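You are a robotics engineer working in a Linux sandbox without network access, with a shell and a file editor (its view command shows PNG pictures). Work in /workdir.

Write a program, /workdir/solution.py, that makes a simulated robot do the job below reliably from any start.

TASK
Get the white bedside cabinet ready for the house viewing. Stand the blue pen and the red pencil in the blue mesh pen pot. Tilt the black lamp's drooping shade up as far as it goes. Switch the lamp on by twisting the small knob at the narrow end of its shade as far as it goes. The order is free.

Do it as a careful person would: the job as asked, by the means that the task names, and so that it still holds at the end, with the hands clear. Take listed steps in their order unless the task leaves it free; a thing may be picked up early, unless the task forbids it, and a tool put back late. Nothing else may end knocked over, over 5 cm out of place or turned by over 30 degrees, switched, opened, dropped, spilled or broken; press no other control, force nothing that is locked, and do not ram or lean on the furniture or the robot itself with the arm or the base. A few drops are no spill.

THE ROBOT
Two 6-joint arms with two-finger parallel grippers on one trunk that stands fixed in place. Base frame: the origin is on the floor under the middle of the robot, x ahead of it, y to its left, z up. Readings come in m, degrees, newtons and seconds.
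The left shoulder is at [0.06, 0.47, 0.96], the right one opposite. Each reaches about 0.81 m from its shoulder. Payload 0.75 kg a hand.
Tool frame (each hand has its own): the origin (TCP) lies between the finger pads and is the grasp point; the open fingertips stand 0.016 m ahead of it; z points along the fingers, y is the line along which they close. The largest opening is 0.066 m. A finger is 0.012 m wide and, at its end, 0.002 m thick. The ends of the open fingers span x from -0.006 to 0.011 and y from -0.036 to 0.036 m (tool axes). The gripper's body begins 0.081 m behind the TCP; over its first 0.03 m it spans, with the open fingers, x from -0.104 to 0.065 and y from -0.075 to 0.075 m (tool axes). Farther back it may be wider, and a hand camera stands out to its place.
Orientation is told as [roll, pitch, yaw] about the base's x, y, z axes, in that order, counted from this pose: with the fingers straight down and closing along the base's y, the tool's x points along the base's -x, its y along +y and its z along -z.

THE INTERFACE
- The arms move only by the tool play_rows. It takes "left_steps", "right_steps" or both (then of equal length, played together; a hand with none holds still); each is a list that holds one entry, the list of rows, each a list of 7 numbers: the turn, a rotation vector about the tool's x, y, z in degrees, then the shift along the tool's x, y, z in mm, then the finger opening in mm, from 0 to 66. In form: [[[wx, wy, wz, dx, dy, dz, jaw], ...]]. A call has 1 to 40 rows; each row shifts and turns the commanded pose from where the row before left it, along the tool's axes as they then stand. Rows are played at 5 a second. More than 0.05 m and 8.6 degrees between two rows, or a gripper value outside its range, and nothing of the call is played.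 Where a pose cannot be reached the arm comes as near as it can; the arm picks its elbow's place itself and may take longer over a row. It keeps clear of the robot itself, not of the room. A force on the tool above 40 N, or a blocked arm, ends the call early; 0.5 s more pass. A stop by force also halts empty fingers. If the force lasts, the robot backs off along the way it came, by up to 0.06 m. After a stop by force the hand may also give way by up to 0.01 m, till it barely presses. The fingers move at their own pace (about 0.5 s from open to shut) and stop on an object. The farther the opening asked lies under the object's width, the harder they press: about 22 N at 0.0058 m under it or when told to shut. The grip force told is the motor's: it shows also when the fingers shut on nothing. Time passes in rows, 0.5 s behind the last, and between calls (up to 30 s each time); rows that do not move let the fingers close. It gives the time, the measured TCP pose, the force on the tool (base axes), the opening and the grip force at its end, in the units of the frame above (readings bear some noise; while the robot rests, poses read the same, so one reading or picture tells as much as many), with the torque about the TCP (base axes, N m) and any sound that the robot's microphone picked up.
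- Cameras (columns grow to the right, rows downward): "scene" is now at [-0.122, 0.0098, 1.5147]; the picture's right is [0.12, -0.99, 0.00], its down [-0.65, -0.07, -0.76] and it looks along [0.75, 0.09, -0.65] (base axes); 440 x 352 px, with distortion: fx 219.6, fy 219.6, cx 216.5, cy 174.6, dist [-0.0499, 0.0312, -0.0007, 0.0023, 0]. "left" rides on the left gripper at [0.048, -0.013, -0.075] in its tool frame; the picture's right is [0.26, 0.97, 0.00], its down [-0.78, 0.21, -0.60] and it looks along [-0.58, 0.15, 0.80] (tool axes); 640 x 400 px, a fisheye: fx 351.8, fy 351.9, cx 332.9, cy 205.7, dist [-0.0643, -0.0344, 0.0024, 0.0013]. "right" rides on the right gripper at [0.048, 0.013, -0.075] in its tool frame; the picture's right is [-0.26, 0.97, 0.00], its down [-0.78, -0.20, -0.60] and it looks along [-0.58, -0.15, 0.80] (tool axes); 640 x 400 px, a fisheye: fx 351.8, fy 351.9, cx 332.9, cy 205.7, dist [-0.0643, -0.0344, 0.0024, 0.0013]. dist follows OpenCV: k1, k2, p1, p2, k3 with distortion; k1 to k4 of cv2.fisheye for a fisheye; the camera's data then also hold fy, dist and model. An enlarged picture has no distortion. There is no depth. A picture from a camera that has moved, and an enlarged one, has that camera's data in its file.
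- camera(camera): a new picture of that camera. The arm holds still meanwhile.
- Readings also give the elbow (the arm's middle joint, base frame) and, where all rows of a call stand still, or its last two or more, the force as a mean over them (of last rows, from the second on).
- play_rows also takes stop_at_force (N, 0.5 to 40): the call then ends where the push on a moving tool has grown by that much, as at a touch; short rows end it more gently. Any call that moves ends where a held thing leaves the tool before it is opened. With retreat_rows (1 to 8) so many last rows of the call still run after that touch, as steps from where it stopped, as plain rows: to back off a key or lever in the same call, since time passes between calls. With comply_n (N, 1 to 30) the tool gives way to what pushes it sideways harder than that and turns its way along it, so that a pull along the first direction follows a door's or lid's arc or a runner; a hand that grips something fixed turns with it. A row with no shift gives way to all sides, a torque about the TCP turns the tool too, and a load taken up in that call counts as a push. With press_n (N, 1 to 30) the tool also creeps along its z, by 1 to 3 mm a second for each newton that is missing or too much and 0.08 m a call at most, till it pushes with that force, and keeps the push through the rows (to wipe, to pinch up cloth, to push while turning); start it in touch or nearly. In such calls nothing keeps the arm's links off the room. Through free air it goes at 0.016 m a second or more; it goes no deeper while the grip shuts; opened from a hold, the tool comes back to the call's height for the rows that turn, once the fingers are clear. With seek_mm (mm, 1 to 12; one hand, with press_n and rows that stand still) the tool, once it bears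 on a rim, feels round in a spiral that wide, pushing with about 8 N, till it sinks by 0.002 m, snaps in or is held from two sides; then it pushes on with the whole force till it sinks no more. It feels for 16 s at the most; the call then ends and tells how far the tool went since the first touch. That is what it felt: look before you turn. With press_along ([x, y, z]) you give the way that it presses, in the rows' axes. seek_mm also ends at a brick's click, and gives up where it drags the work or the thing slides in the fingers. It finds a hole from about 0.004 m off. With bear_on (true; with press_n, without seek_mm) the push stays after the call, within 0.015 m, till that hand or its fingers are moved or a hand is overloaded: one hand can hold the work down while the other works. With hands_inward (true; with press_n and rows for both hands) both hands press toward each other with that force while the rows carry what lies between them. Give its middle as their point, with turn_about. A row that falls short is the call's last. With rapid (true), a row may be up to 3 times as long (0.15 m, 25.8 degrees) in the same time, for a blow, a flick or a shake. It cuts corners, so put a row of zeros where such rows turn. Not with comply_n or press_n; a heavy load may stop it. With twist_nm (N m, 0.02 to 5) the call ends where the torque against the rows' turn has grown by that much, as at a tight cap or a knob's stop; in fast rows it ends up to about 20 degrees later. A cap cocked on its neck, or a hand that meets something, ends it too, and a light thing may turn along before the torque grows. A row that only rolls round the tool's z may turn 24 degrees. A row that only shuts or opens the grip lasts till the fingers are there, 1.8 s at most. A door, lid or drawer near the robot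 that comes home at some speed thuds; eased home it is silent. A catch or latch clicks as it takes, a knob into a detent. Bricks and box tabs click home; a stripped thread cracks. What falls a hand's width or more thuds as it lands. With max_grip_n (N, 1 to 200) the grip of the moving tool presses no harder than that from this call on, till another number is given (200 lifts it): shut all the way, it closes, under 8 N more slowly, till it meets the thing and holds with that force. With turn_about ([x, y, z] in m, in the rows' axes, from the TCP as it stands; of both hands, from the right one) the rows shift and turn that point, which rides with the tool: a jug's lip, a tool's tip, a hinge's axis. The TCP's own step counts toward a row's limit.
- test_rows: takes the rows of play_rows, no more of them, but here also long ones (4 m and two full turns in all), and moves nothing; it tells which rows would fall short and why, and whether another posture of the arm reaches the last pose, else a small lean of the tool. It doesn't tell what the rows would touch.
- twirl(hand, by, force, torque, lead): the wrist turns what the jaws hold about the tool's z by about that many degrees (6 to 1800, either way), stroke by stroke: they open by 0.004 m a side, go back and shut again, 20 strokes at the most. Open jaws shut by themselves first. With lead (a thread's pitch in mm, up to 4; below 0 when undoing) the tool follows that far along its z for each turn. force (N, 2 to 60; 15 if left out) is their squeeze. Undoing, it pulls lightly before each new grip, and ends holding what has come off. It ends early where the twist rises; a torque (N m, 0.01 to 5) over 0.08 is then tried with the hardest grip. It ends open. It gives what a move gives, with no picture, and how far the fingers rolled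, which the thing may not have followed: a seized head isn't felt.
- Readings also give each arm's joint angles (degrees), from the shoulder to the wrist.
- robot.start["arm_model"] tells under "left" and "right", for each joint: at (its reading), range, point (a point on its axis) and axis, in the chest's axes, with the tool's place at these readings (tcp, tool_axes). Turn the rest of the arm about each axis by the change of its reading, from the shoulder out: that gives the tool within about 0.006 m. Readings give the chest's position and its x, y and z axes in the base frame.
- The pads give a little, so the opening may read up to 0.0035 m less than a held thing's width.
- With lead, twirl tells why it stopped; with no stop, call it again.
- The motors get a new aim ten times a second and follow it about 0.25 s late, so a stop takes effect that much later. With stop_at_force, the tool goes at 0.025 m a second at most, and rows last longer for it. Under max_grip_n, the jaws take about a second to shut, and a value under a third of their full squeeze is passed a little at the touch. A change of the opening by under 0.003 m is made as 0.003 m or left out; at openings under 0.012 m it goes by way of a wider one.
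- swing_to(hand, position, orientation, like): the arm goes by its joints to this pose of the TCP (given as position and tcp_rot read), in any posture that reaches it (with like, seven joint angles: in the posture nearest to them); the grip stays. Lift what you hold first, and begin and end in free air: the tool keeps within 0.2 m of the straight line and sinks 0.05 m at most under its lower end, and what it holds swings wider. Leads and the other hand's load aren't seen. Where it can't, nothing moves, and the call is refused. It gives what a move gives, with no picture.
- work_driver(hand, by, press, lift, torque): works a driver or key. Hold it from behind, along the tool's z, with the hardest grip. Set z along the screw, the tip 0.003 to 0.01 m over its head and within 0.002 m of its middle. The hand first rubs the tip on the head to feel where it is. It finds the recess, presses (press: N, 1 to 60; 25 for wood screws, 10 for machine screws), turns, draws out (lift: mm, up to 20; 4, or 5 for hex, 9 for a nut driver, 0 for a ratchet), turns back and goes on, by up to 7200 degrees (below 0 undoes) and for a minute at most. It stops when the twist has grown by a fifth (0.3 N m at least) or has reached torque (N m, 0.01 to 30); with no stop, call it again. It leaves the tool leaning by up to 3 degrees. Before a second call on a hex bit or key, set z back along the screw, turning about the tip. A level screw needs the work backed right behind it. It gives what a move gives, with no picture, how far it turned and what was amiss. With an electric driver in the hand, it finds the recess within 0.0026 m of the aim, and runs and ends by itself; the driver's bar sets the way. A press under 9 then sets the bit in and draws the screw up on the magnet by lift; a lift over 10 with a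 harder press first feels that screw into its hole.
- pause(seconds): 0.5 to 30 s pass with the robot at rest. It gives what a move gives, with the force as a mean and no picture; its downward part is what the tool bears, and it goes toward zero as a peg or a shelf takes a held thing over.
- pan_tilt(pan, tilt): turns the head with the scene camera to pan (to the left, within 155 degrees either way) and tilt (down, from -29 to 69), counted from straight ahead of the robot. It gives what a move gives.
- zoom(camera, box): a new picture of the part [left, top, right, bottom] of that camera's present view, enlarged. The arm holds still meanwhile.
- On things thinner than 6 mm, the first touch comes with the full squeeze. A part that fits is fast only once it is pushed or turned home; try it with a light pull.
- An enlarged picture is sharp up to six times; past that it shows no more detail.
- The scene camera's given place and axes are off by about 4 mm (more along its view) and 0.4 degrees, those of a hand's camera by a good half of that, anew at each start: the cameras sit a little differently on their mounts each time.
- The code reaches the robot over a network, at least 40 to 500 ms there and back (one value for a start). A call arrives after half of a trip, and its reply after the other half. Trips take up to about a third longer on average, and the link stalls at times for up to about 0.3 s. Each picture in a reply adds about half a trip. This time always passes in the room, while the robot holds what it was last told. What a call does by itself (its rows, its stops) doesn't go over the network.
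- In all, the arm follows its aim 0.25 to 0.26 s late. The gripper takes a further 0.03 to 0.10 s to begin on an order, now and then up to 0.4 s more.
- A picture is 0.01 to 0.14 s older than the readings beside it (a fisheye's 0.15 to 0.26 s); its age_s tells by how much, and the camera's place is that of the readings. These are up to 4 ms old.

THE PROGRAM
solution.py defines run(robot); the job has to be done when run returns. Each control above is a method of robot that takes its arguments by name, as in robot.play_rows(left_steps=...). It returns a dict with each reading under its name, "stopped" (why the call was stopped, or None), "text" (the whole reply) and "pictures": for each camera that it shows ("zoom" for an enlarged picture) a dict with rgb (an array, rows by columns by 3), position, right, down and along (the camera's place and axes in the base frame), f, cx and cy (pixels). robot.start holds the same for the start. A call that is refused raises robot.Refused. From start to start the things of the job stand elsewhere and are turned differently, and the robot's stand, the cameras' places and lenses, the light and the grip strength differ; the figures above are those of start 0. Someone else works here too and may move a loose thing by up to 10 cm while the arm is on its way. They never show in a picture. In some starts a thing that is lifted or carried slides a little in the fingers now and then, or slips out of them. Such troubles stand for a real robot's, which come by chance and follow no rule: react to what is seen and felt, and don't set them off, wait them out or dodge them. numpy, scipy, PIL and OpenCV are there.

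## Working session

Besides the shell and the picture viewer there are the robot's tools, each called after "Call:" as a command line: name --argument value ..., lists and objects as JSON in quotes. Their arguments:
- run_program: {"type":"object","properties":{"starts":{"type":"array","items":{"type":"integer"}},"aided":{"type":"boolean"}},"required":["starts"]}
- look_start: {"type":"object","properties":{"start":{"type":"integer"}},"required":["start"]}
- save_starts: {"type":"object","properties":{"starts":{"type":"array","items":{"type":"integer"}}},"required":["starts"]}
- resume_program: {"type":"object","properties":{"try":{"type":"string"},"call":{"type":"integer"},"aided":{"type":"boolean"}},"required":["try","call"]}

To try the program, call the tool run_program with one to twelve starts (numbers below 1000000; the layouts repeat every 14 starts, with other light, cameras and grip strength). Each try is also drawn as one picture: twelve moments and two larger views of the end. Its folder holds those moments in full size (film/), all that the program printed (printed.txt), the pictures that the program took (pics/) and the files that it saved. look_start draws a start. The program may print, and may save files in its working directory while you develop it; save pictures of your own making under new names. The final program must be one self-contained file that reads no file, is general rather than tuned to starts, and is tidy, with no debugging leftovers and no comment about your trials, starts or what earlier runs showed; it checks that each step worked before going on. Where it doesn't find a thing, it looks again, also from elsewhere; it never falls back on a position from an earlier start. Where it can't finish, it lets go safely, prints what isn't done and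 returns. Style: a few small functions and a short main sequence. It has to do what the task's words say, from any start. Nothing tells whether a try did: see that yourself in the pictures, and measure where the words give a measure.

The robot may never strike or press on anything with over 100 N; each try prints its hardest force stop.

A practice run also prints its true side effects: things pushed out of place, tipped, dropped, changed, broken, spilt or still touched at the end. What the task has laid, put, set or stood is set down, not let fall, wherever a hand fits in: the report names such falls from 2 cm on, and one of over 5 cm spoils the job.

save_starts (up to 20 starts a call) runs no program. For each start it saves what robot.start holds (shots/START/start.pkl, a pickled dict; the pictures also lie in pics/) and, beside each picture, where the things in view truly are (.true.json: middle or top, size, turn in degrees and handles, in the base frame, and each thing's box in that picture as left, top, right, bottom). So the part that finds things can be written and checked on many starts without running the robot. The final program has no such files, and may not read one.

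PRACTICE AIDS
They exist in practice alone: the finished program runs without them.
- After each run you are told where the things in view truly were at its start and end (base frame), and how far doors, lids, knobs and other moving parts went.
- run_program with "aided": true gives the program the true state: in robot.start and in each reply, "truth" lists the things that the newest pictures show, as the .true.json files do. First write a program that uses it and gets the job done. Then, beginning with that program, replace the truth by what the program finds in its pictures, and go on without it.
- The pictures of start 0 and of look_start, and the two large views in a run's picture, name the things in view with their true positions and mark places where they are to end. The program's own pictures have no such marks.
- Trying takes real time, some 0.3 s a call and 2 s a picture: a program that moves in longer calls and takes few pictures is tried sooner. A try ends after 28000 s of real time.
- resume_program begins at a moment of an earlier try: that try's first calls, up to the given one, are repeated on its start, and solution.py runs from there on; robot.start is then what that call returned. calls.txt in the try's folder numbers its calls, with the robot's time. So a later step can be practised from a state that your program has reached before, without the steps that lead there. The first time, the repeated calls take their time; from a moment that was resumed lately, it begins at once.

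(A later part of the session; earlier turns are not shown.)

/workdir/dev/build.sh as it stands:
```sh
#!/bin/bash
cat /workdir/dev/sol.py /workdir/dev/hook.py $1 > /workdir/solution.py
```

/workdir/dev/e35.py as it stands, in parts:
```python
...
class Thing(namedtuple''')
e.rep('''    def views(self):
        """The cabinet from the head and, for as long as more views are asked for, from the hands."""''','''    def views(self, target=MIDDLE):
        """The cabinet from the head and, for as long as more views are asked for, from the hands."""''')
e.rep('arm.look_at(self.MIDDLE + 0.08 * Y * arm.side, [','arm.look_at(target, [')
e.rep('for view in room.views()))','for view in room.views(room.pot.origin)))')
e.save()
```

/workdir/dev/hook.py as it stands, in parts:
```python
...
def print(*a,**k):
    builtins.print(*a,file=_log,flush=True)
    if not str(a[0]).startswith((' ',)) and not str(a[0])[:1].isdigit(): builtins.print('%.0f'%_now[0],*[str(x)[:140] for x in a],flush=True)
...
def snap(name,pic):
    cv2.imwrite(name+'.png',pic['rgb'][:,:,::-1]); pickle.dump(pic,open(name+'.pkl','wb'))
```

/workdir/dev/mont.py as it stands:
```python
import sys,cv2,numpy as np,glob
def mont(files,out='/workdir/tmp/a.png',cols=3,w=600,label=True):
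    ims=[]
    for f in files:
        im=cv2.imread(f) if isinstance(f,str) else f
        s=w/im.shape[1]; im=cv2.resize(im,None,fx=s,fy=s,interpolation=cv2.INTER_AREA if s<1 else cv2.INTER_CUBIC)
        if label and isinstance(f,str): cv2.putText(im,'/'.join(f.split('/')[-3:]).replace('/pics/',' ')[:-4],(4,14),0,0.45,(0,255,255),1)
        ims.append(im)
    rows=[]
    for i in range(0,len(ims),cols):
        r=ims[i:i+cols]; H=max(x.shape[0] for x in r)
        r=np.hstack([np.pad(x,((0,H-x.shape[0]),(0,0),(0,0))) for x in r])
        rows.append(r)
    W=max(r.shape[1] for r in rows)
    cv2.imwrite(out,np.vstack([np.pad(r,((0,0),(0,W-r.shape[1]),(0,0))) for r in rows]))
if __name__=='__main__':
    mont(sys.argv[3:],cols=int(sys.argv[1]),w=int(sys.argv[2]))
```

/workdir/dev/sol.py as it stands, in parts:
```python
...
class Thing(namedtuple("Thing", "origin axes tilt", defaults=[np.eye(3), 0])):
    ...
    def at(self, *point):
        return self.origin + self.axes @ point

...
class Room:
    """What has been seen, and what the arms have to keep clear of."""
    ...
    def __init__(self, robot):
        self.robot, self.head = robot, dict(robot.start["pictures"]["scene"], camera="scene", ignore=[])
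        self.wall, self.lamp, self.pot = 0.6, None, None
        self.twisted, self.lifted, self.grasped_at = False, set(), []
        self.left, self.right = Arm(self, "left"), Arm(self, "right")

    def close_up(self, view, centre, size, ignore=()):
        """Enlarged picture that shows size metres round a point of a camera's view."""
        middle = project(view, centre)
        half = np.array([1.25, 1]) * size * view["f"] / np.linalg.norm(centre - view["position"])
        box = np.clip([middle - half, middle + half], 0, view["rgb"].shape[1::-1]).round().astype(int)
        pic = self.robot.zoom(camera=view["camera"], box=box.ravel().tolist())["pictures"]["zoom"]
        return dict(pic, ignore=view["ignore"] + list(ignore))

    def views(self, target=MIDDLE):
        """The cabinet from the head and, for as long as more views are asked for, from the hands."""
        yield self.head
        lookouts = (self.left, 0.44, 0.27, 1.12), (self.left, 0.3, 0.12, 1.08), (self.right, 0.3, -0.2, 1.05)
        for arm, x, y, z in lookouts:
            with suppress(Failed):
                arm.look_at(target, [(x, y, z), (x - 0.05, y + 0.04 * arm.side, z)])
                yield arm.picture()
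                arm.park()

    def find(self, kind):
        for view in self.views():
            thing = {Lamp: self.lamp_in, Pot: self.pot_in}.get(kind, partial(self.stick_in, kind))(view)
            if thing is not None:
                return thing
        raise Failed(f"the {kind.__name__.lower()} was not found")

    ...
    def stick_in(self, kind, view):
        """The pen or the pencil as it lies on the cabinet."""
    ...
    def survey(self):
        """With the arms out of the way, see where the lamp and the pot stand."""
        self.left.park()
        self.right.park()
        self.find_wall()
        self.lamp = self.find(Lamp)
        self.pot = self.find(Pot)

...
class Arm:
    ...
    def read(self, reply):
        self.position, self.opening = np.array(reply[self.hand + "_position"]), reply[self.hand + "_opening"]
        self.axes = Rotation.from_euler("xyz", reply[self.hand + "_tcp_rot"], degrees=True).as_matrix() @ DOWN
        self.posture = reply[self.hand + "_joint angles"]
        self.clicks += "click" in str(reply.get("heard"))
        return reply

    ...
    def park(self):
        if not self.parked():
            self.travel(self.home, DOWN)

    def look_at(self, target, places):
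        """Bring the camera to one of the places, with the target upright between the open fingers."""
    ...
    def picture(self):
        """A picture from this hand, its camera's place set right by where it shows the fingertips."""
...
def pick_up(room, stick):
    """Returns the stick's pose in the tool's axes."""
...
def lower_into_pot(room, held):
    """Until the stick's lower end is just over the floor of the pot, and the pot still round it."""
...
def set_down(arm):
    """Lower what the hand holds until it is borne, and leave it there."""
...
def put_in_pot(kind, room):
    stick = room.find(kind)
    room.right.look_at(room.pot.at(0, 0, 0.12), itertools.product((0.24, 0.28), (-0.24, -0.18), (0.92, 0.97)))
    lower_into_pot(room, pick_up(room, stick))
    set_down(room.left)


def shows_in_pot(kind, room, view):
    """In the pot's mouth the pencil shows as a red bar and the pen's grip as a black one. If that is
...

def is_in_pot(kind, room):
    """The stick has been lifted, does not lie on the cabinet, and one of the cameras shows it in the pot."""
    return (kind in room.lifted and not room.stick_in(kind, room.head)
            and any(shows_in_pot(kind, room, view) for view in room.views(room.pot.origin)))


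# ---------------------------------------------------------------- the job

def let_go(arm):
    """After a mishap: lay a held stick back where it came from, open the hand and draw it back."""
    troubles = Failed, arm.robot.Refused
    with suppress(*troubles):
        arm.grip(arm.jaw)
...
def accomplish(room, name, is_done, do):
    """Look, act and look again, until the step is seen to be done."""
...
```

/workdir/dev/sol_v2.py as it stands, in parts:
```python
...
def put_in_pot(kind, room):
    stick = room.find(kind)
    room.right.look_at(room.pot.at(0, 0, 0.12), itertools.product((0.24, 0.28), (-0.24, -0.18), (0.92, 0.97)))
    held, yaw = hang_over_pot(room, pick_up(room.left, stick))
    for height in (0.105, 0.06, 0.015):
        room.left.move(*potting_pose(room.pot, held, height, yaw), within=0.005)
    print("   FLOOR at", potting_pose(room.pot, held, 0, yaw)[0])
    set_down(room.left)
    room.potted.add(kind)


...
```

```bash
cd /workdir/runs; grep -n -B7 -A3 "passed its limit" 039_start200/log.txt | cut -c1-230 | head -24; echo ----; grep -n -B6 -A2 "passed its limit" 039_start202/log.txt | cut -c1-230 | head -32
```

```text
392-     T pen pot [0.551, 0.212, 0.769] None -79.0 0
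393-529.9 l move:506<travel:530 [0.5358 0.1495 0.8181] lag [ 7.2 -2.  20.3] [-1.1 -2.   0.2] F [-11.3, 4.9, -3.5] o 0.0114 q [25, 47, 68, 32, 58, -80]  
394-     T pen [0.53, 0.106, 0.797] None -92.0 19
395-     T pen pot [0.552, 0.212, 0.769] None -79.0 0
396-532.6 l move:506<lay:1017 [0.5457 0.1364 0.7984] lag [-10.4  13.5 -41.8] [2.5 4.  0.5] F [-19.9, 4.9, 29.4] o 0.0114 q [26, 49, 69, 35, 51, -86]  
397-     T pen [0.539, 0.091, 0.78] None -93.0 23
398-     T pen pot [0.555, 0.211, 0.774] None -75.0 9
399:534.2 l move:506<lay:1017 [0.5424 0.1349 0.7988] lag [-17.6  28.5 -56.2] [4.8 5.9 0.8] F [2.4, -1.2, 2.3] o 0.0114 q [26, 49, 69, 35, 52, -84] stopped in row 4 (left hand): the force on the tool passed its limit at 45 N (the r
400-     T pen [0.536, 0.09, 0.78] None -93.0 22
401-     T pen pot [0.554, 0.211, 0.774] None -76.0 9
402:  FAILED: stopped in row 4 (left hand): the force on the tool passed its limit at 45 N (the readings are from after the stop); the commanded pose is now the measured one
403:skip back stopped in row 4 (left hand): the force on the tool passed its limit at 45 N (the readings are from after the stop); the commanded pose is now the measured one
404-  CHOOSE (0,) cost 2.5 gaps [0.023 0.025] joints [[-63, 64, 45, 31, 69, -94], [-63, 71, 45, 32, 63, -98]]
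405-543.1 l travel:529<lay:1017 [0.4042 0.0006 0.8229] lag [-0.5 -1.1 -1.3] [-0.4  0.4  0. ] F [-11.5, 22.0, 2.3] o 0.0114 q [63, 53, 56, -31, 69, 94]  
406-     T pen [0.444, 0.007, 0.818] None 18.0 19
----
183-     T pen [0.313, 0.275, 0.806] None -89.0 8
184-226.0 l move:506<travel:530 [0.3142 0.312  0.7976] lag [ 5.2 -2.   0. ] [-0.4 -0.7  0.3] F [-8.6, 3.2, 6.0] o 0.0063 q [31, 12, 133, 3, 33, -62]  
185-     T pen [0.314, 0.275, 0.806] None -89.0 8
186-228.2 l move:506<lay:1017 [0.3231 0.3079 0.7412] lag [-3.7  2.1 -8.6] [0.7 1.2 0.3] F [-12.2, 6.3, 27.0] o 0.0063 q [30, 23, 133, 5, 20, -64]  
187-     T pen [0.323, 0.272, 0.751] None -89.0 6
188-     T pen pot [0.383, 0.265, 0.769] None 60.0 0
189:229.2 l move:506<lay:1017 [0.3264 0.3066 0.7413] lag [-10.6   5.4 -17.3] [1.5 2.8 0.6] F [-1.5, 0.6, 1.8] o 0.0063 q [30, 23, 132, 5, 20, -64] stopped in row 2 (left hand): the force on the tool passed its limit at 40 N (the r
190-     T pen [0.327, 0.27, 0.751] None -89.0 5
191-     T pen pot [0.386, 0.264, 0.769] None 60.0 0
192:  FAILED: stopped in row 2 (left hand): the force on the tool passed its limit at 40 N (the readings are from after the stop); the commanded pose is now the measured one
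193:skip pot near stopped in row 2 (left hand): the force on the tool passed its limit at 40 N (the readings are from after the stop); the commanded pose is now the measured one
194-  CHOOSE (0,) cost 35.2 gaps [ 0.015 -0.007] joints [[-45, 34, 102, 5, 43, -49], [-45, 44, 102, 6, 33, -50]]
195-235.0 l travel:529<lay:1017 [0.3357 0.2022 0.8017] lag [ 1.9  1.3 -4.1] [-0.   0.1  0.4] F [0.4, -0.3, 5.5] o 0.0063 q [46, 22, 113, -5, 44, 49]  
--
197-     T pen pot [0.386, 0.265, 0.769] None 61.0 0
198-236.0 l move:506<travel:530 [0.3359 0.2027 0.8007] lag [ 1.7  0.8 -3.1] [-0.1  0.1  0.3] F [-0.2, -0.4, 5.3] o 0.0063 q [46, 23, 113, -5, 44, 49]  
199-     T pen [0.376, 0.206, 0.808] None 1.0 6
200-238.2 l move:506<lay:1017 [0.3379 0.2025 0.7423] lag [-0.3  1.  -9.7] [ 0.2  0.5 -0.2] F [-5.2, 3.4, 19.2] o 0.0063 q [46, 31, 113, -6, 34, 51]  
201-     T pen [0.378, 0.207, 0.751] None 1.0 6
202-     T pen pot [0.386, 0.265, 0.769] None 62.0 0
203:239.6 l move:506<lay:1017 [0.3401 0.2005 0.7425] lag [ -2.8   4.  -19.6] [ 0.9  1.7 -0.9] F [-1.1, 0.9, 1.6] o 0.0063 q [46, 31, 113, -6, 34, 52] stopped in row 2 (left hand): the force on the tool passed its limit at 40 N (th
204-     T pen [0.381, 0.205, 0.752] None 2.0 7
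205-     T pen pot [0.387, 0.264, 0.769] None 62.0 0
206:  FAILED: stopped in row 2 (left hand): the force on the tool passed its limit at 40 N (the readings are from after the stop); the commanded pose is now the measured one
207:skip pot right stopped in row 2 (left hand): the force on the tool passed its limit at 40 N (the readings are from after the stop); the commanded pose is now the measured one
208-  CHOOSE (180,) cost 1.5 gaps [0.041 0.023] joints [[-15, 44, 84, -4, 50, 87], [-15, 52, 84, -4, 42, 88]]
209-246.3 l travel:529<lay:1017 [0.4965 0.3406 0.8007] lag [-0.1  2.6 -3.1] [0.3 0.2 0.2] F [-1.5, 0.2, 4.4] o 0.0063 q [15, 32, 95, 4, 50, -87]  
```

```bash
cd /workdir/runs; grep -n -B14 "FAILED" 039_start201/log.txt | grep -v "move:5" | cut -c1-190 | head -50
```

```text
209-  FIT 36 Pot share 0.96 at [0.4158 0.2673 0.7261] moved mm [0.3 0.3 6.1] rot [-0.3  0.4  0. ] z [0.008 0.004 1.   ]
210-  FIT 37 Pot share 0.79 at [0.4261 0.2656 0.7135] moved mm [10.5 -1.4 -6.5] rot [-2.2 -4.4  0. ] z [-0.077  0.039  0.996]
211-330.0 l grip:534<hover_over:744 [0.2602 0.4208 1.1327] lag [-1.6 -0.   4.8] [-0.3 -1.2 -0.2] F [3.8, -2.8, -1.3] o 0.036 q [14, -27, 102, 0, 105, 14]  
212-  CHOOSE (-1, 55, 0) cost 2.3 gaps [0.065 0.044 0.028 0.014] joints [[4, 25, 120, -47, 50, 133], [0, 31, 121, -55, 44, 138], [-4, 37, 121, -62, 40, 144], [-8, 43, 119, -70, 37, 150]]
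213-336.5 l travel:529<hover_over:748 [0.3541 0.3782 0.8254] lag [-0.3 -1.6 -0.8] [-0.3 -0.2 -0.1] F [2.4, 0.9, 6.4] o 0.036 q [-4, 14, 131, 47, 50, -133]  
215-  FIT 38 Pot share 0.96 at [0.4158 0.2673 0.726 ] moved mm [0. 0. 6.] rot [-0.3  0.4  0. ] z [0.008 0.004 1.   ]
216-  FIT 39 Pot share 0.84 at [0.4258 0.2653 0.7132] moved mm [10.  -2.1 -6.8] rot [-2.3 -3.8  0. ] z [-0.067  0.041  0.997]
217-341.8 l grip:534<hover_over:751 [0.3532 0.3775 0.8238] lag [ 0.6 -0.9  0.8] [-0.3 -0.1  0.1] F [-1.4, -0.9, 4.5] o 0.0661 q [-4, 14, 132, 47, 50, -133]  
218-  FIT 40 Pen share 0.81 at [0.352  0.2358 0.7201] moved mm [  4.8 -15.1  -9.3] rot [ 4.4 -0.   4. ] z [-0.018  0.997  0.078]
219-343.9 l grip:534<hover_over:753 [0.3528 0.378  0.8233] lag [ 1.  -1.4  1.3] [-0.4 -0.2  0.2] F [-2.7, 0.8, 4.8] o 0.036 q [-4, 14, 132, 47, 50, -133]  
221-     T pen [0.291, 0.269, 0.724] None 85.0 36
222-  FIT 41 Pen share 0.00 at [0.352  0.2358 0.7201] moved mm [0. 0. 0.] rot [0. 0. 0.] z [-0.018  0.997  0.078]
223:  FAILED: the left hand does not see the pen where it was
--
491-812.1 l relax:544<touch_down:735 [0.5367 0.1383 0.7443] lag [ 0.3 -0.1  8.2] [-0.  -0.2  0. ] F [5.0, -3.8, 0.9] o 0.0354 q [35, 50, 74, 0, 36, -56]  
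492-  FIT 98 Pen share 0.92 at [0.5383 0.0799 0.7252] moved mm [-0.1 -2.6  0.5] rot [-0.5 -0.4 -0.1] z [-0.015  0.999  0.051]
493-814.3 l grip:534<pick_up:768 [0.534  0.1406 0.7429] lag [ 3.  -2.4  9.6] [-0.6 -0.9  0.1] F [8.7, -6.0, 2.1] o 0.0165 q [35, 50, 74, -1, 37, -56]  
494-818.2 l press:538<pick_up:769 [0.5355 0.1396 0.7417] lag [ 1.5 -1.4 10.8] [-0.3 -0.3  0.1] F [-6.5, 6.2, 9.2] o 0.0168 q [35, 51, 74, -1, 36, -56]  
495-819.3 l relax:544<pick_up:770 [0.535  0.1397 0.7417] lag [ 0.5 -0.1  8. ] [-0.1 -0.2  0. ] F [6.0, -4.6, 1.0] o 0.0157 q [35, 51, 74, -1, 36, -56]  
496-820.6 l grip:534<pick_up:771 [0.5336 0.1405 0.7413] lag [ 1.9 -0.9  8.4] [-0.2 -0.6 -0.2] F [-1.4, -0.2, 2.6] o 0.0084 q [35, 51, 74, -1, 37, -56]  
497-     T pen [0.536, 0.115, 0.729] None 87.0 33
498-     T pencil [0.55, 0.083, 0.724] None 100.0 22
500-     T pen [0.513, 0.132, 0.768] None 88.0 35
501-     T pencil [0.535, 0.088, 0.724] None 96.0 54
503-     T pen [0.514, 0.131, 0.79] None 88.0 35
504-back fetched after 0 [0.514, 0.131, 0.79]
505:  FAILED: there is no room for the left hand
```

```bash
cd /workdir/runs; n=$(grep -n "pen was not found" 039_start201/log.txt | head -1 | cut -d: -f1); sed -n "$((n-48)),$((n+32))p" 039_start201/log.txt | grep -v "move:5" | cut -c1-150
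```

```text
549.2 l press:538<set_down:852 [0.4968 0.3348 0.7392] lag [ 2.4  0.  14.4] [-0.1 -0.5 -0. ] F [-12.1, 2.1, 9.3] o 0.0084 q [12, 46, 84, 14, 60, -96]  
     T pen [0.488, 0.307, 0.724] None 77.0 44
550.3 l relax:544<set_down:853 [0.4952 0.3353 0.7394] lag [ 1.6 -0.5  7.8] [-0.1 -0.5  0.1] F [6.0, -1.3, -0.4] o 0.0084 q [12, 46, 84, 14, 60, -95]  
     T pen [0.486, 0.307, 0.724] None 77.0 44
551.6 l grip:534<set_down:854 [0.4908 0.3363 0.7408] lag [ 6.  -1.5  6.4] [-0.3 -1.7 -0. ] F [0.6, 2.3, 7.6] o 0.0287 q [12, 46, 84, 14, 61, -95]  
     T pen [0.487, 0.307, 0.724] None 77.0 54
     T pen [0.485, 0.307, 0.724] None 78.0 36
561.8 l travel:529<park:555 [0.2618 0.4195 1.1206] lag [-1.8  0.5  9.4] [-0.4 -2.   0.3] F [3.0, 1.5, -9.5] o 0.0304 q [14, -26, 104, 0, 104, 14]  
569.9 r travel:529<park:555 [ 0.2618 -0.4188  1.1227] lag [-1.8 -1.2  7.3] [ 0.3 -1.3 -0.3] F [-2.2, 0.6, -9.7] o 0.0661 q [14, -26, 103, 0, 104, 14] 
  FIT 64 Lamp share 0.88 at [ 0.472  -0.0938  0.7257] moved mm [ 0.  -0.  -0.1] rot [-0.  0.  0.] tilt 36.6 cap moved [ 0.1  0.  -0.1]
  FIT 65 Pot share 0.96 at [0.4138 0.2728 0.7262] moved mm [0.3 0.4 6.2] rot [-0.2  0.4  0. ] z [0.008 0.003 1.   ]
  FIT 66 Pot share 0.91 at [0.4134 0.2724 0.7266] moved mm [-0.3 -0.4  6.6] rot [-0.2  0.4  0. ] z [0.007 0.003 1.   ]
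  FIT 67 Pen share 0.00 at [ 0.248 -0.06   0.724] moved mm [0. 0. 0.] rot [0. 0. 0.] z [0.035 0.999 0.   ]
580.7 l grip:534<look_at:563 [0.2601 0.4199 1.1329] lag [-1.3  0.8  5.3] [-0.3 -1.2  0.2] F [0.8, -1.3, -4.0] o 0.0661 q [14, -27, 102, 0, 105, 14]  
  CHOOSE ((0.44, 0.27, 1.12), 0) cost 0.0 gaps [0.099] joints [[-10, 21, 92, -68, 72, -59]]
585.2 l travel:529<look_at:564 [0.4401 0.227  1.0415] lag [ 0.1 -1.7  0.8] [-0.4  0.3  0.5] F [3.7, 0.7, 6.2] o 0.0661 q [10, 10, 102, 67, 72, 58]  
  FIT 68 Pot share 0.91 at [0.4135 0.2782 0.7311] moved mm [-0.3  5.4 11.1] rot [ 5.  -0.8  0. ] z [-0.014 -0.087  0.996]
  FIT 69 Pen share 0.38 at [0.4839 0.3358 0.7241] moved mm [ 11.9 -14.2   0.1] rot [  0.    0.  -32.4] z [0.112 0.994 0.   ]
594.6 l travel:529<park:555 [0.2652 0.4181 1.1266] lag [-5.2  1.9  3.4] [ 0.1 -0.9 -0.5] F [11.1, -2.2, 8.1] o 0.0661 q [14, -26, 102, 0, 104, 14]  
598.2 l grip:534<look_at:563 [0.2594 0.4199 1.1299] lag [-4.2  1.5  3.7] [-0.1 -0.9 -0.2] F [10.7, -2.2, 7.4] o 0.0661 q [14, -27, 103, 0, 105, 14]  
  CHOOSE ((0.3, 0.12, 1.08), 0) cost 0.0 gaps [0.092] joints [[-69, 13, 108, 77, 42, 91]]
607.4 l travel:529<look_at:564 [0.3356 0.1073 0.9986] lag [ 1.1 -0.2  0.7] [ 0.3 -0.3 -0.4] F [-1.8, -1.3, 5.3] o 0.0661 q [70, 2, 119, -77, 42, -91] 
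  FIT 70 Pot share 0.91 at [0.3972 0.2666 0.7182] moved mm [-16.6  -6.3  -1.8] rot [ 0.2 -0.6  0. ] z [-0.011 -0.003  1.   ]
  FIT 71 Pen share 0.00 at [ 0.2   -0.32   0.724] moved mm [0. 0. 0.] rot [0. 0. 0.] z [1. 0. 0.]
621.1 l travel:529<park:555 [0.2619 0.4191 1.1207] lag [-1.9  0.9  9.3] [-0.8 -1.8  0.4] F [1.5, -1.5, -8.3] o 0.0661 q [14, -26, 104, 0, 104, 14]  
624.8 r grip:534<look_at:563 [ 0.2603 -0.4209  1.1327] lag [-2.1 -0.1  4.2] [ 0.3 -0.8 -0. ] F [1.5, 0.4, 0.0] o 0.0661 q [14, -27, 102, 0, 105, 14]  
  CHOOSE ((0.3, -0.2, 1.05), 0) cost 0.0 gaps [0.077] joints [[41, 10, 133, 149, 45, 4]]
631.5 r travel:529<look_at:564 [ 0.3285 -0.1444  0.9697] lag [ 0.8  2.1 17.2] [ 1.9 -1.7 -0.1] F [0.0, -2.1, -12.8] o 0.0661 q [40, 0, 144, 148, 45, 4
  FIT 72 Pot share 0.45 at [0.3587 0.2086 0.7175] moved mm [-55.1 -64.2  -2.5] rot [-9.1  1.9  0. ] z [0.033 0.157 0.987]
  FIT 73 Pot share 0.45 at [0.3521 0.1855 0.7182] moved mm [-11.9 -28.5  -1.8] rot [-8.2  2.4  0. ] z [0.041 0.142 0.989]
  FIT 74 Pen share 0.39 at [0.3673 0.2401 0.7239] moved mm [ 1.3 -1.9 -0.1] rot [-0.  -0.  -1.2] z [-0.797  0.604 -0.   ]
645.7 r travel:529<park:555 [ 0.2644 -0.4186  1.1207] lag [-4.4 -1.4  9.3] [ 0.3 -1.8 -0. ] F [2.3, -0.2, -8.8] o 0.0661 q [14, -26, 103, 0, 104, 14] 
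   trouble the pen was not found
fetch: the pen was not found
649.4 l grip:534<let_go:898 [0.2596 0.4205 1.1333] lag [-1.2  0.2  4.7] [-0.5 -1.2  0. ] F [2.3, -0.7, 0.3] o 0.0661 q [14, -27, 102, 0, 105, 14]  
650.5 r grip:534<let_go:898 [ 0.2599 -0.42    1.1306] lag [-4.4 -1.   8.2] [ 0.5 -1.8  0.1] F [3.1, 2.4, -7.0] o 0.0661 q [14, -27, 102, 0, 105, 14]  
  FIT 75 Lamp share 0.87 at [ 0.4721 -0.0938  0.7257] moved mm [0. 0. 0.] rot [ 0. -0. -0.] tilt 36.5 cap moved [-0.  -0.1  0. ]
  FIT 76 Pot share 0.92 at [0.4133 0.2724 0.7268] moved mm [-0.5 -0.4  6.8] rot [-0.1  0.4  0. ] z [0.007 0.001 1.   ]
  FIT 77 Pot share 0.92 at [0.4133 0.2724 0.7268] moved mm [ 0.  -0.   6.8] rot [-0.1  0.4  0. ] z [0.008 0.001 1.   ]
  FIT 78 Pen share 0.00 at [ 0.248 -0.058  0.724] moved mm [0. 0. 0.] rot [0. 0. 0.] z [0.035 0.999 0.   ]
658.2 l grip:534<look_at:563 [0.2596 0.4209 1.1335] lag [-1.2 -0.2  4.5] [-0.4 -1.1 -0.1] F [3.0, -2.3, 1.2] o 0.0661 q [14, -28, 102, 0, 105, 14]  
  CHOOSE ((0.44, 0.27, 1.12), 0) cost 0.0 gaps [0.099] joints [[-10, 21, 92, -68, 72, -59]]
662.7 l travel:529<look_at:564 [0.4397 0.228  1.0406] lag [ 0.5 -2.7  1.7] [-0.7  0.3  0.4] F [3.5, 1.6, 6.2] o 0.0661 q [10, 10, 103, 67, 72, 58]  
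  FIT 79 Pot share 0.93 at [0.4171 0.2706 0.7308] moved mm [ 3.8 -1.8 10.8] rot [ 0.4 -3.1  0. ] z [-0.054 -0.008  0.999]
  FIT 80 Pen share 0.98 at [0.4768 0.2843 0.7258] moved mm [ 4.8 -9.7  1.8] rot [-0.   0.  16.2] z [ 0.17   0.985 -0.   ]
668.4 r grip:534<look_at:563 [ 0.2592 -0.4202  1.1333] lag [-3.7 -0.8  5.5] [ 0.3 -1.3  0.1] F [3.9, 1.6, 0.3] o 0.0661 q [14, -27, 102, 0, 105, 14]  
  CHOOSE ((0.28, -0.24, 0.97), 180) cost 0.0 gaps [0.092] joints [[42, 6, 118, 47, 29, -84]]
674.0 r travel:529<look_at:564 [ 0.3012 -0.1578  0.9418] lag [1.3 1.7 3. ] [ 0.4 -0.5 -0.1] F [-1.9, -3.6, 4.0] o 0.0661 q [42, -5, 129, 46, 30, -84] 
  FIT 81 Pot share 0.92 at [0.4135 0.2725 0.7265] moved mm [0.2 0.1 6.5] rot [-0.2  0.4  0. ] z [0.007 0.003 1.   ]
  FIT 82 Pot share 0.87 at [0.4241 0.2709 0.7122] moved mm [10.9 -1.5 -7.8] rot [-2.1 -4.   0. ] z [-0.069  0.037  0.997]
679.2 l grip:534<hover_over:744 [0.4391 0.2269 1.0372] lag [ 1.1 -1.6  5.1] [-0.6 -0.4  0.3] F [-5.9, 1.0, 1.1] o 0.036 q [10, 10, 103, 67, 72, 58]  
  CHOOSE (-1, 62, 0) cost 0.1 gaps [0.034 0.037 0.04  0.037] joints [[2, 43, 83, -31, 64, 118], [0, 46, 84, -33, 59, 119], [-2, 50, 85, -35, 54, 121],
686.9 l travel:529<hover_over:748 [0.4902 0.3944 0.8287] lag [5.8 1.6 4.8] [ 0.1 -1.2 -0.1] F [-17.6, -0.9, 2.9] o 0.036 q [-2, 32, 95, 31, 64, -118] 
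  FIT 83 Pot share 0.94 at [0.4138 0.2729 0.7261] moved mm [0.3 0.4 6.1] rot [-0.1  0.5  0. ] z [0.008 0.002 1.   ]
  FIT 84 Pot share 0.85 at [0.4243 0.2713 0.712 ] moved mm [10.8 -1.2 -8. ] rot [-2.1 -4.   0. ] z [-0.069  0.036  0.997]
693.4 l grip:534<hover_over:751 [0.4963 0.3959 0.8309] lag [5.  1.5 7.7] [ 0.1 -1.1  0.1] F [-2.7, -0.3, 2.0] o 0.0661 q [-2, 32, 94, 31, 64, -118]  
  FIT 85 Pen share 0.84 at [0.4855 0.2764 0.7233] moved mm [ 8.8 -7.9 -7.5] rot [ 3.8 -0.9  1.6] z [0.143 0.987 0.068]
695.6 l grip:534<hover_over:753 [0.4964 0.3963 0.8308] lag [4.9 1.1 7.8] [-0.  -1.1  0.2] F [-14.8, -1.2, 0.9] o 0.036 q [-2, 32, 94, 30, 64, -118]  
  FIT 86 Pen share 0.93 at [0.4835 0.2775 0.7239] moved mm [-2.1  1.1  0.6] rot [-0.4  0.2 -0.1] z [0.144 0.988 0.06 ]
```

```bash
cd /workdir/runs/039_start201; python /workdir/dev/mont.py 3 1320 fit66.png fit68.png fit69.png fit70.png fit79.png fit80.png
```

```text
(no output)
```

View /workdir/tmp/a.png

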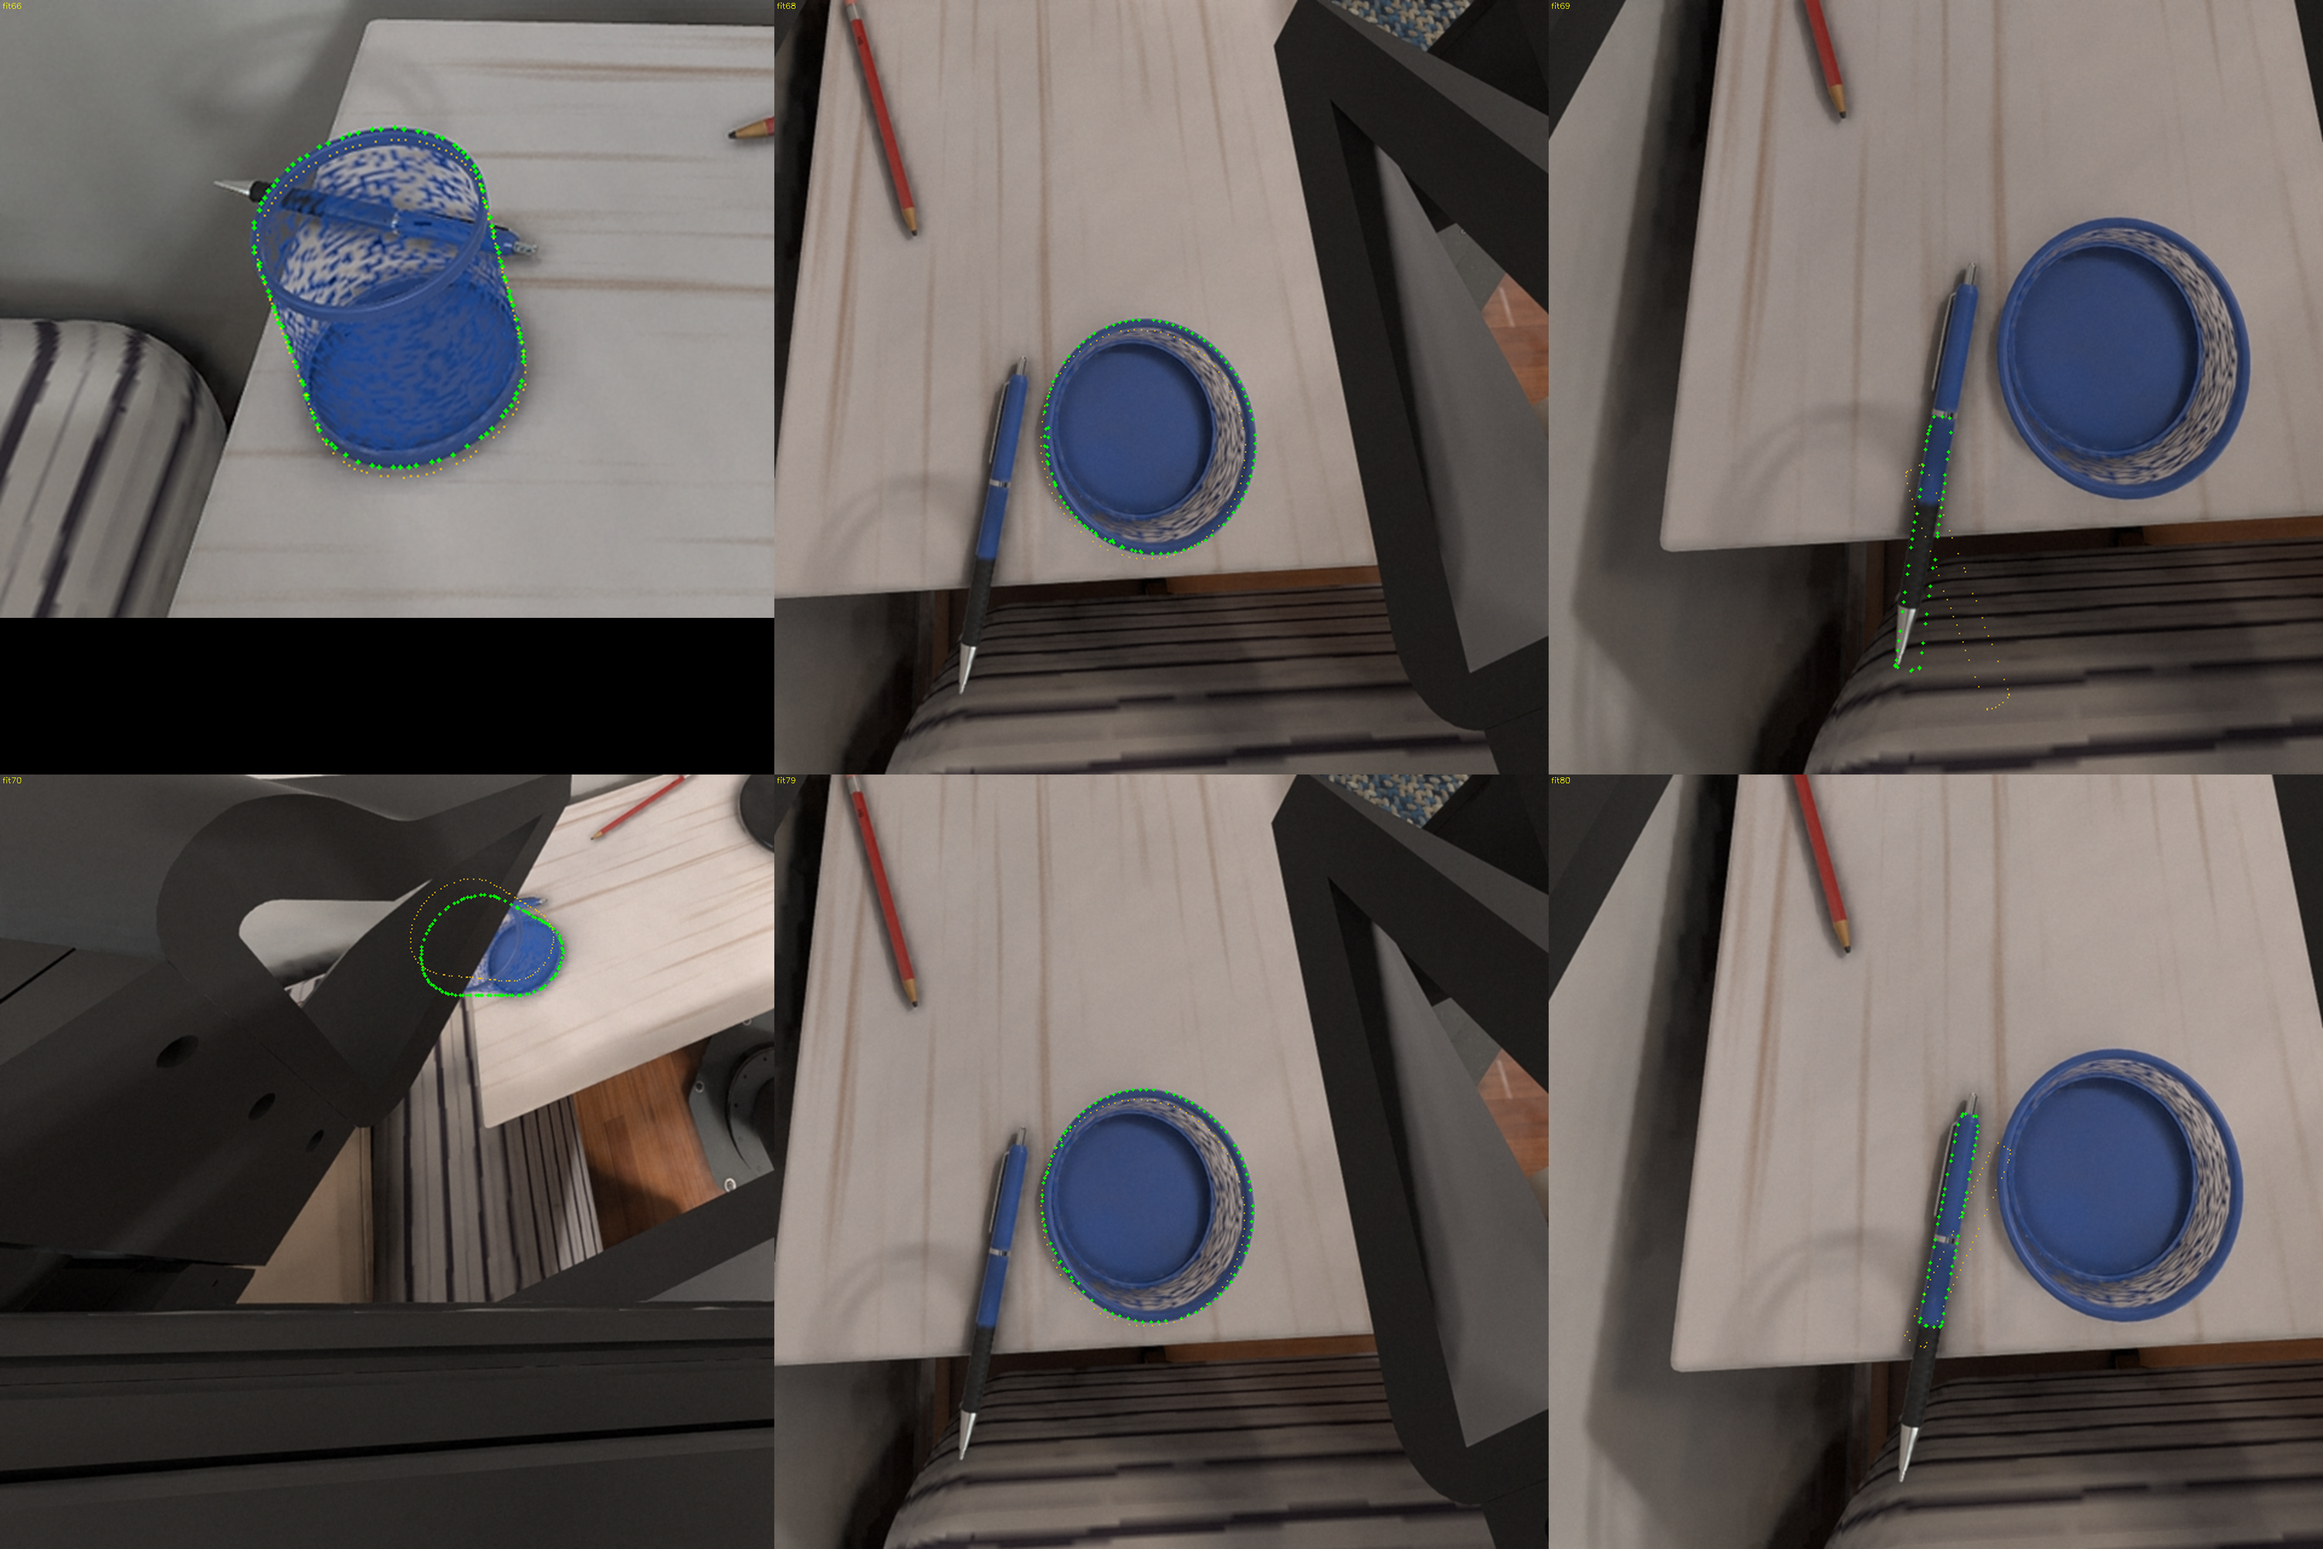

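```bash
cd /workdir/dev; python - <<'E'
s=open('final.py').read()
old=s[s.index('    def views(self, target=MIDDLE):'):s.index('    def find(self, kind):')]
new='''    def views(self):
        """The cabinet from the head and, for as long as more views are asked for, from the hands:
        first from above the pot, whose far side is hidden from the head."""
        yield self.head
        lookouts = [(self.left, self.pot.origin, self.pot.origin + [0.04, 0.06, 0.36])] if self.pot else []
        lookouts += [(self.left, self.MIDDLE, (0.44, 0.27, 1.12)), (self.left, self.MIDDLE, (0.3, 0.12, 1.08)),
                     (self.right, self.MIDDLE, (0.3, -0.2, 1.05))]
        for arm, target, place in lookouts:
            with suppress(Failed):
                arm.look_at(target, place + np.outer([0, 1, 2], [-0.04, 0.02 * arm.side, 0]))
                yield arm.picture()
                arm.park()

'''
s=s.replace(old,new)
old='''        self.twisted, self.lifted, self.grasped_at = False, set(), []
'''
new='''        self.twisted, self.lifted, self.potted, self.grasped_at = False, set(), set(), []
'''
assert old in s; s=s.replace(old,new)
old='''    lower_into_pot(room, pick_up(room, stick))
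    set_down(room.left)
'''
assert old in s; s=s.replace(old,old+'    room.potted.add(kind)\n')
old=s[s.index('def is_in_pot(kind, room):'):s.index('# ---------------------------------------------------------------- the job')]
new='''def is_in_pot(kind, room):
    """The stick has been lifted, does not lie on the cabinet, and shows in the pot. The head cannot tell
    inside the mesh from just behind it, so it is believed only of a stick that was set down there."""
    for view in room.views() if kind in room.lifted else []:
        if room.stick_in(kind, view):
            break
        if (kind in room.potted or view is not room.head) and shows_in_pot(kind, room, view):
            return True
    return False


'''
s=s.replace(old,new)
open('final.py','w').write(s)
E
awk 'length>120' final.py; cp final.py sol.py; cat > stress2.py <<'E'
def above(room, tag):
    room.survey(); keep = set(room.lifted); room.lifted |= {Pen, Pencil}
    v = room.views(); next(v); view = next(v)
    snap('above_' + tag, room.close_up(view, room.pot.at(0, 0, .05), .14))
    print(tag, 'cam-pot', (view['position'] - room.pot.origin).round(2), 'lying', [bool(room.stick_in(k, view)) for k in (Pen, Pencil)],
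          'in', [bool(shows_in_pot(k, room, view)) for k in (Pen, Pencil)])
    room.lifted = keep
def run(robot):
    room = Room(robot); accomplish(room, 'shade', shade_is_up, raise_shade)
    above(room, 'none')
    accomplish(room, 'pen', partial(is_in_pot, Pen), partial(put_in_pot, Pen)); above(room, 'pen')
    accomplish(room, 'pencil', partial(is_in_pot, Pencil), partial(put_in_pot, Pencil)); above(room, 'both')
E
./build.sh stress2.py
```

```text
(no output)
```

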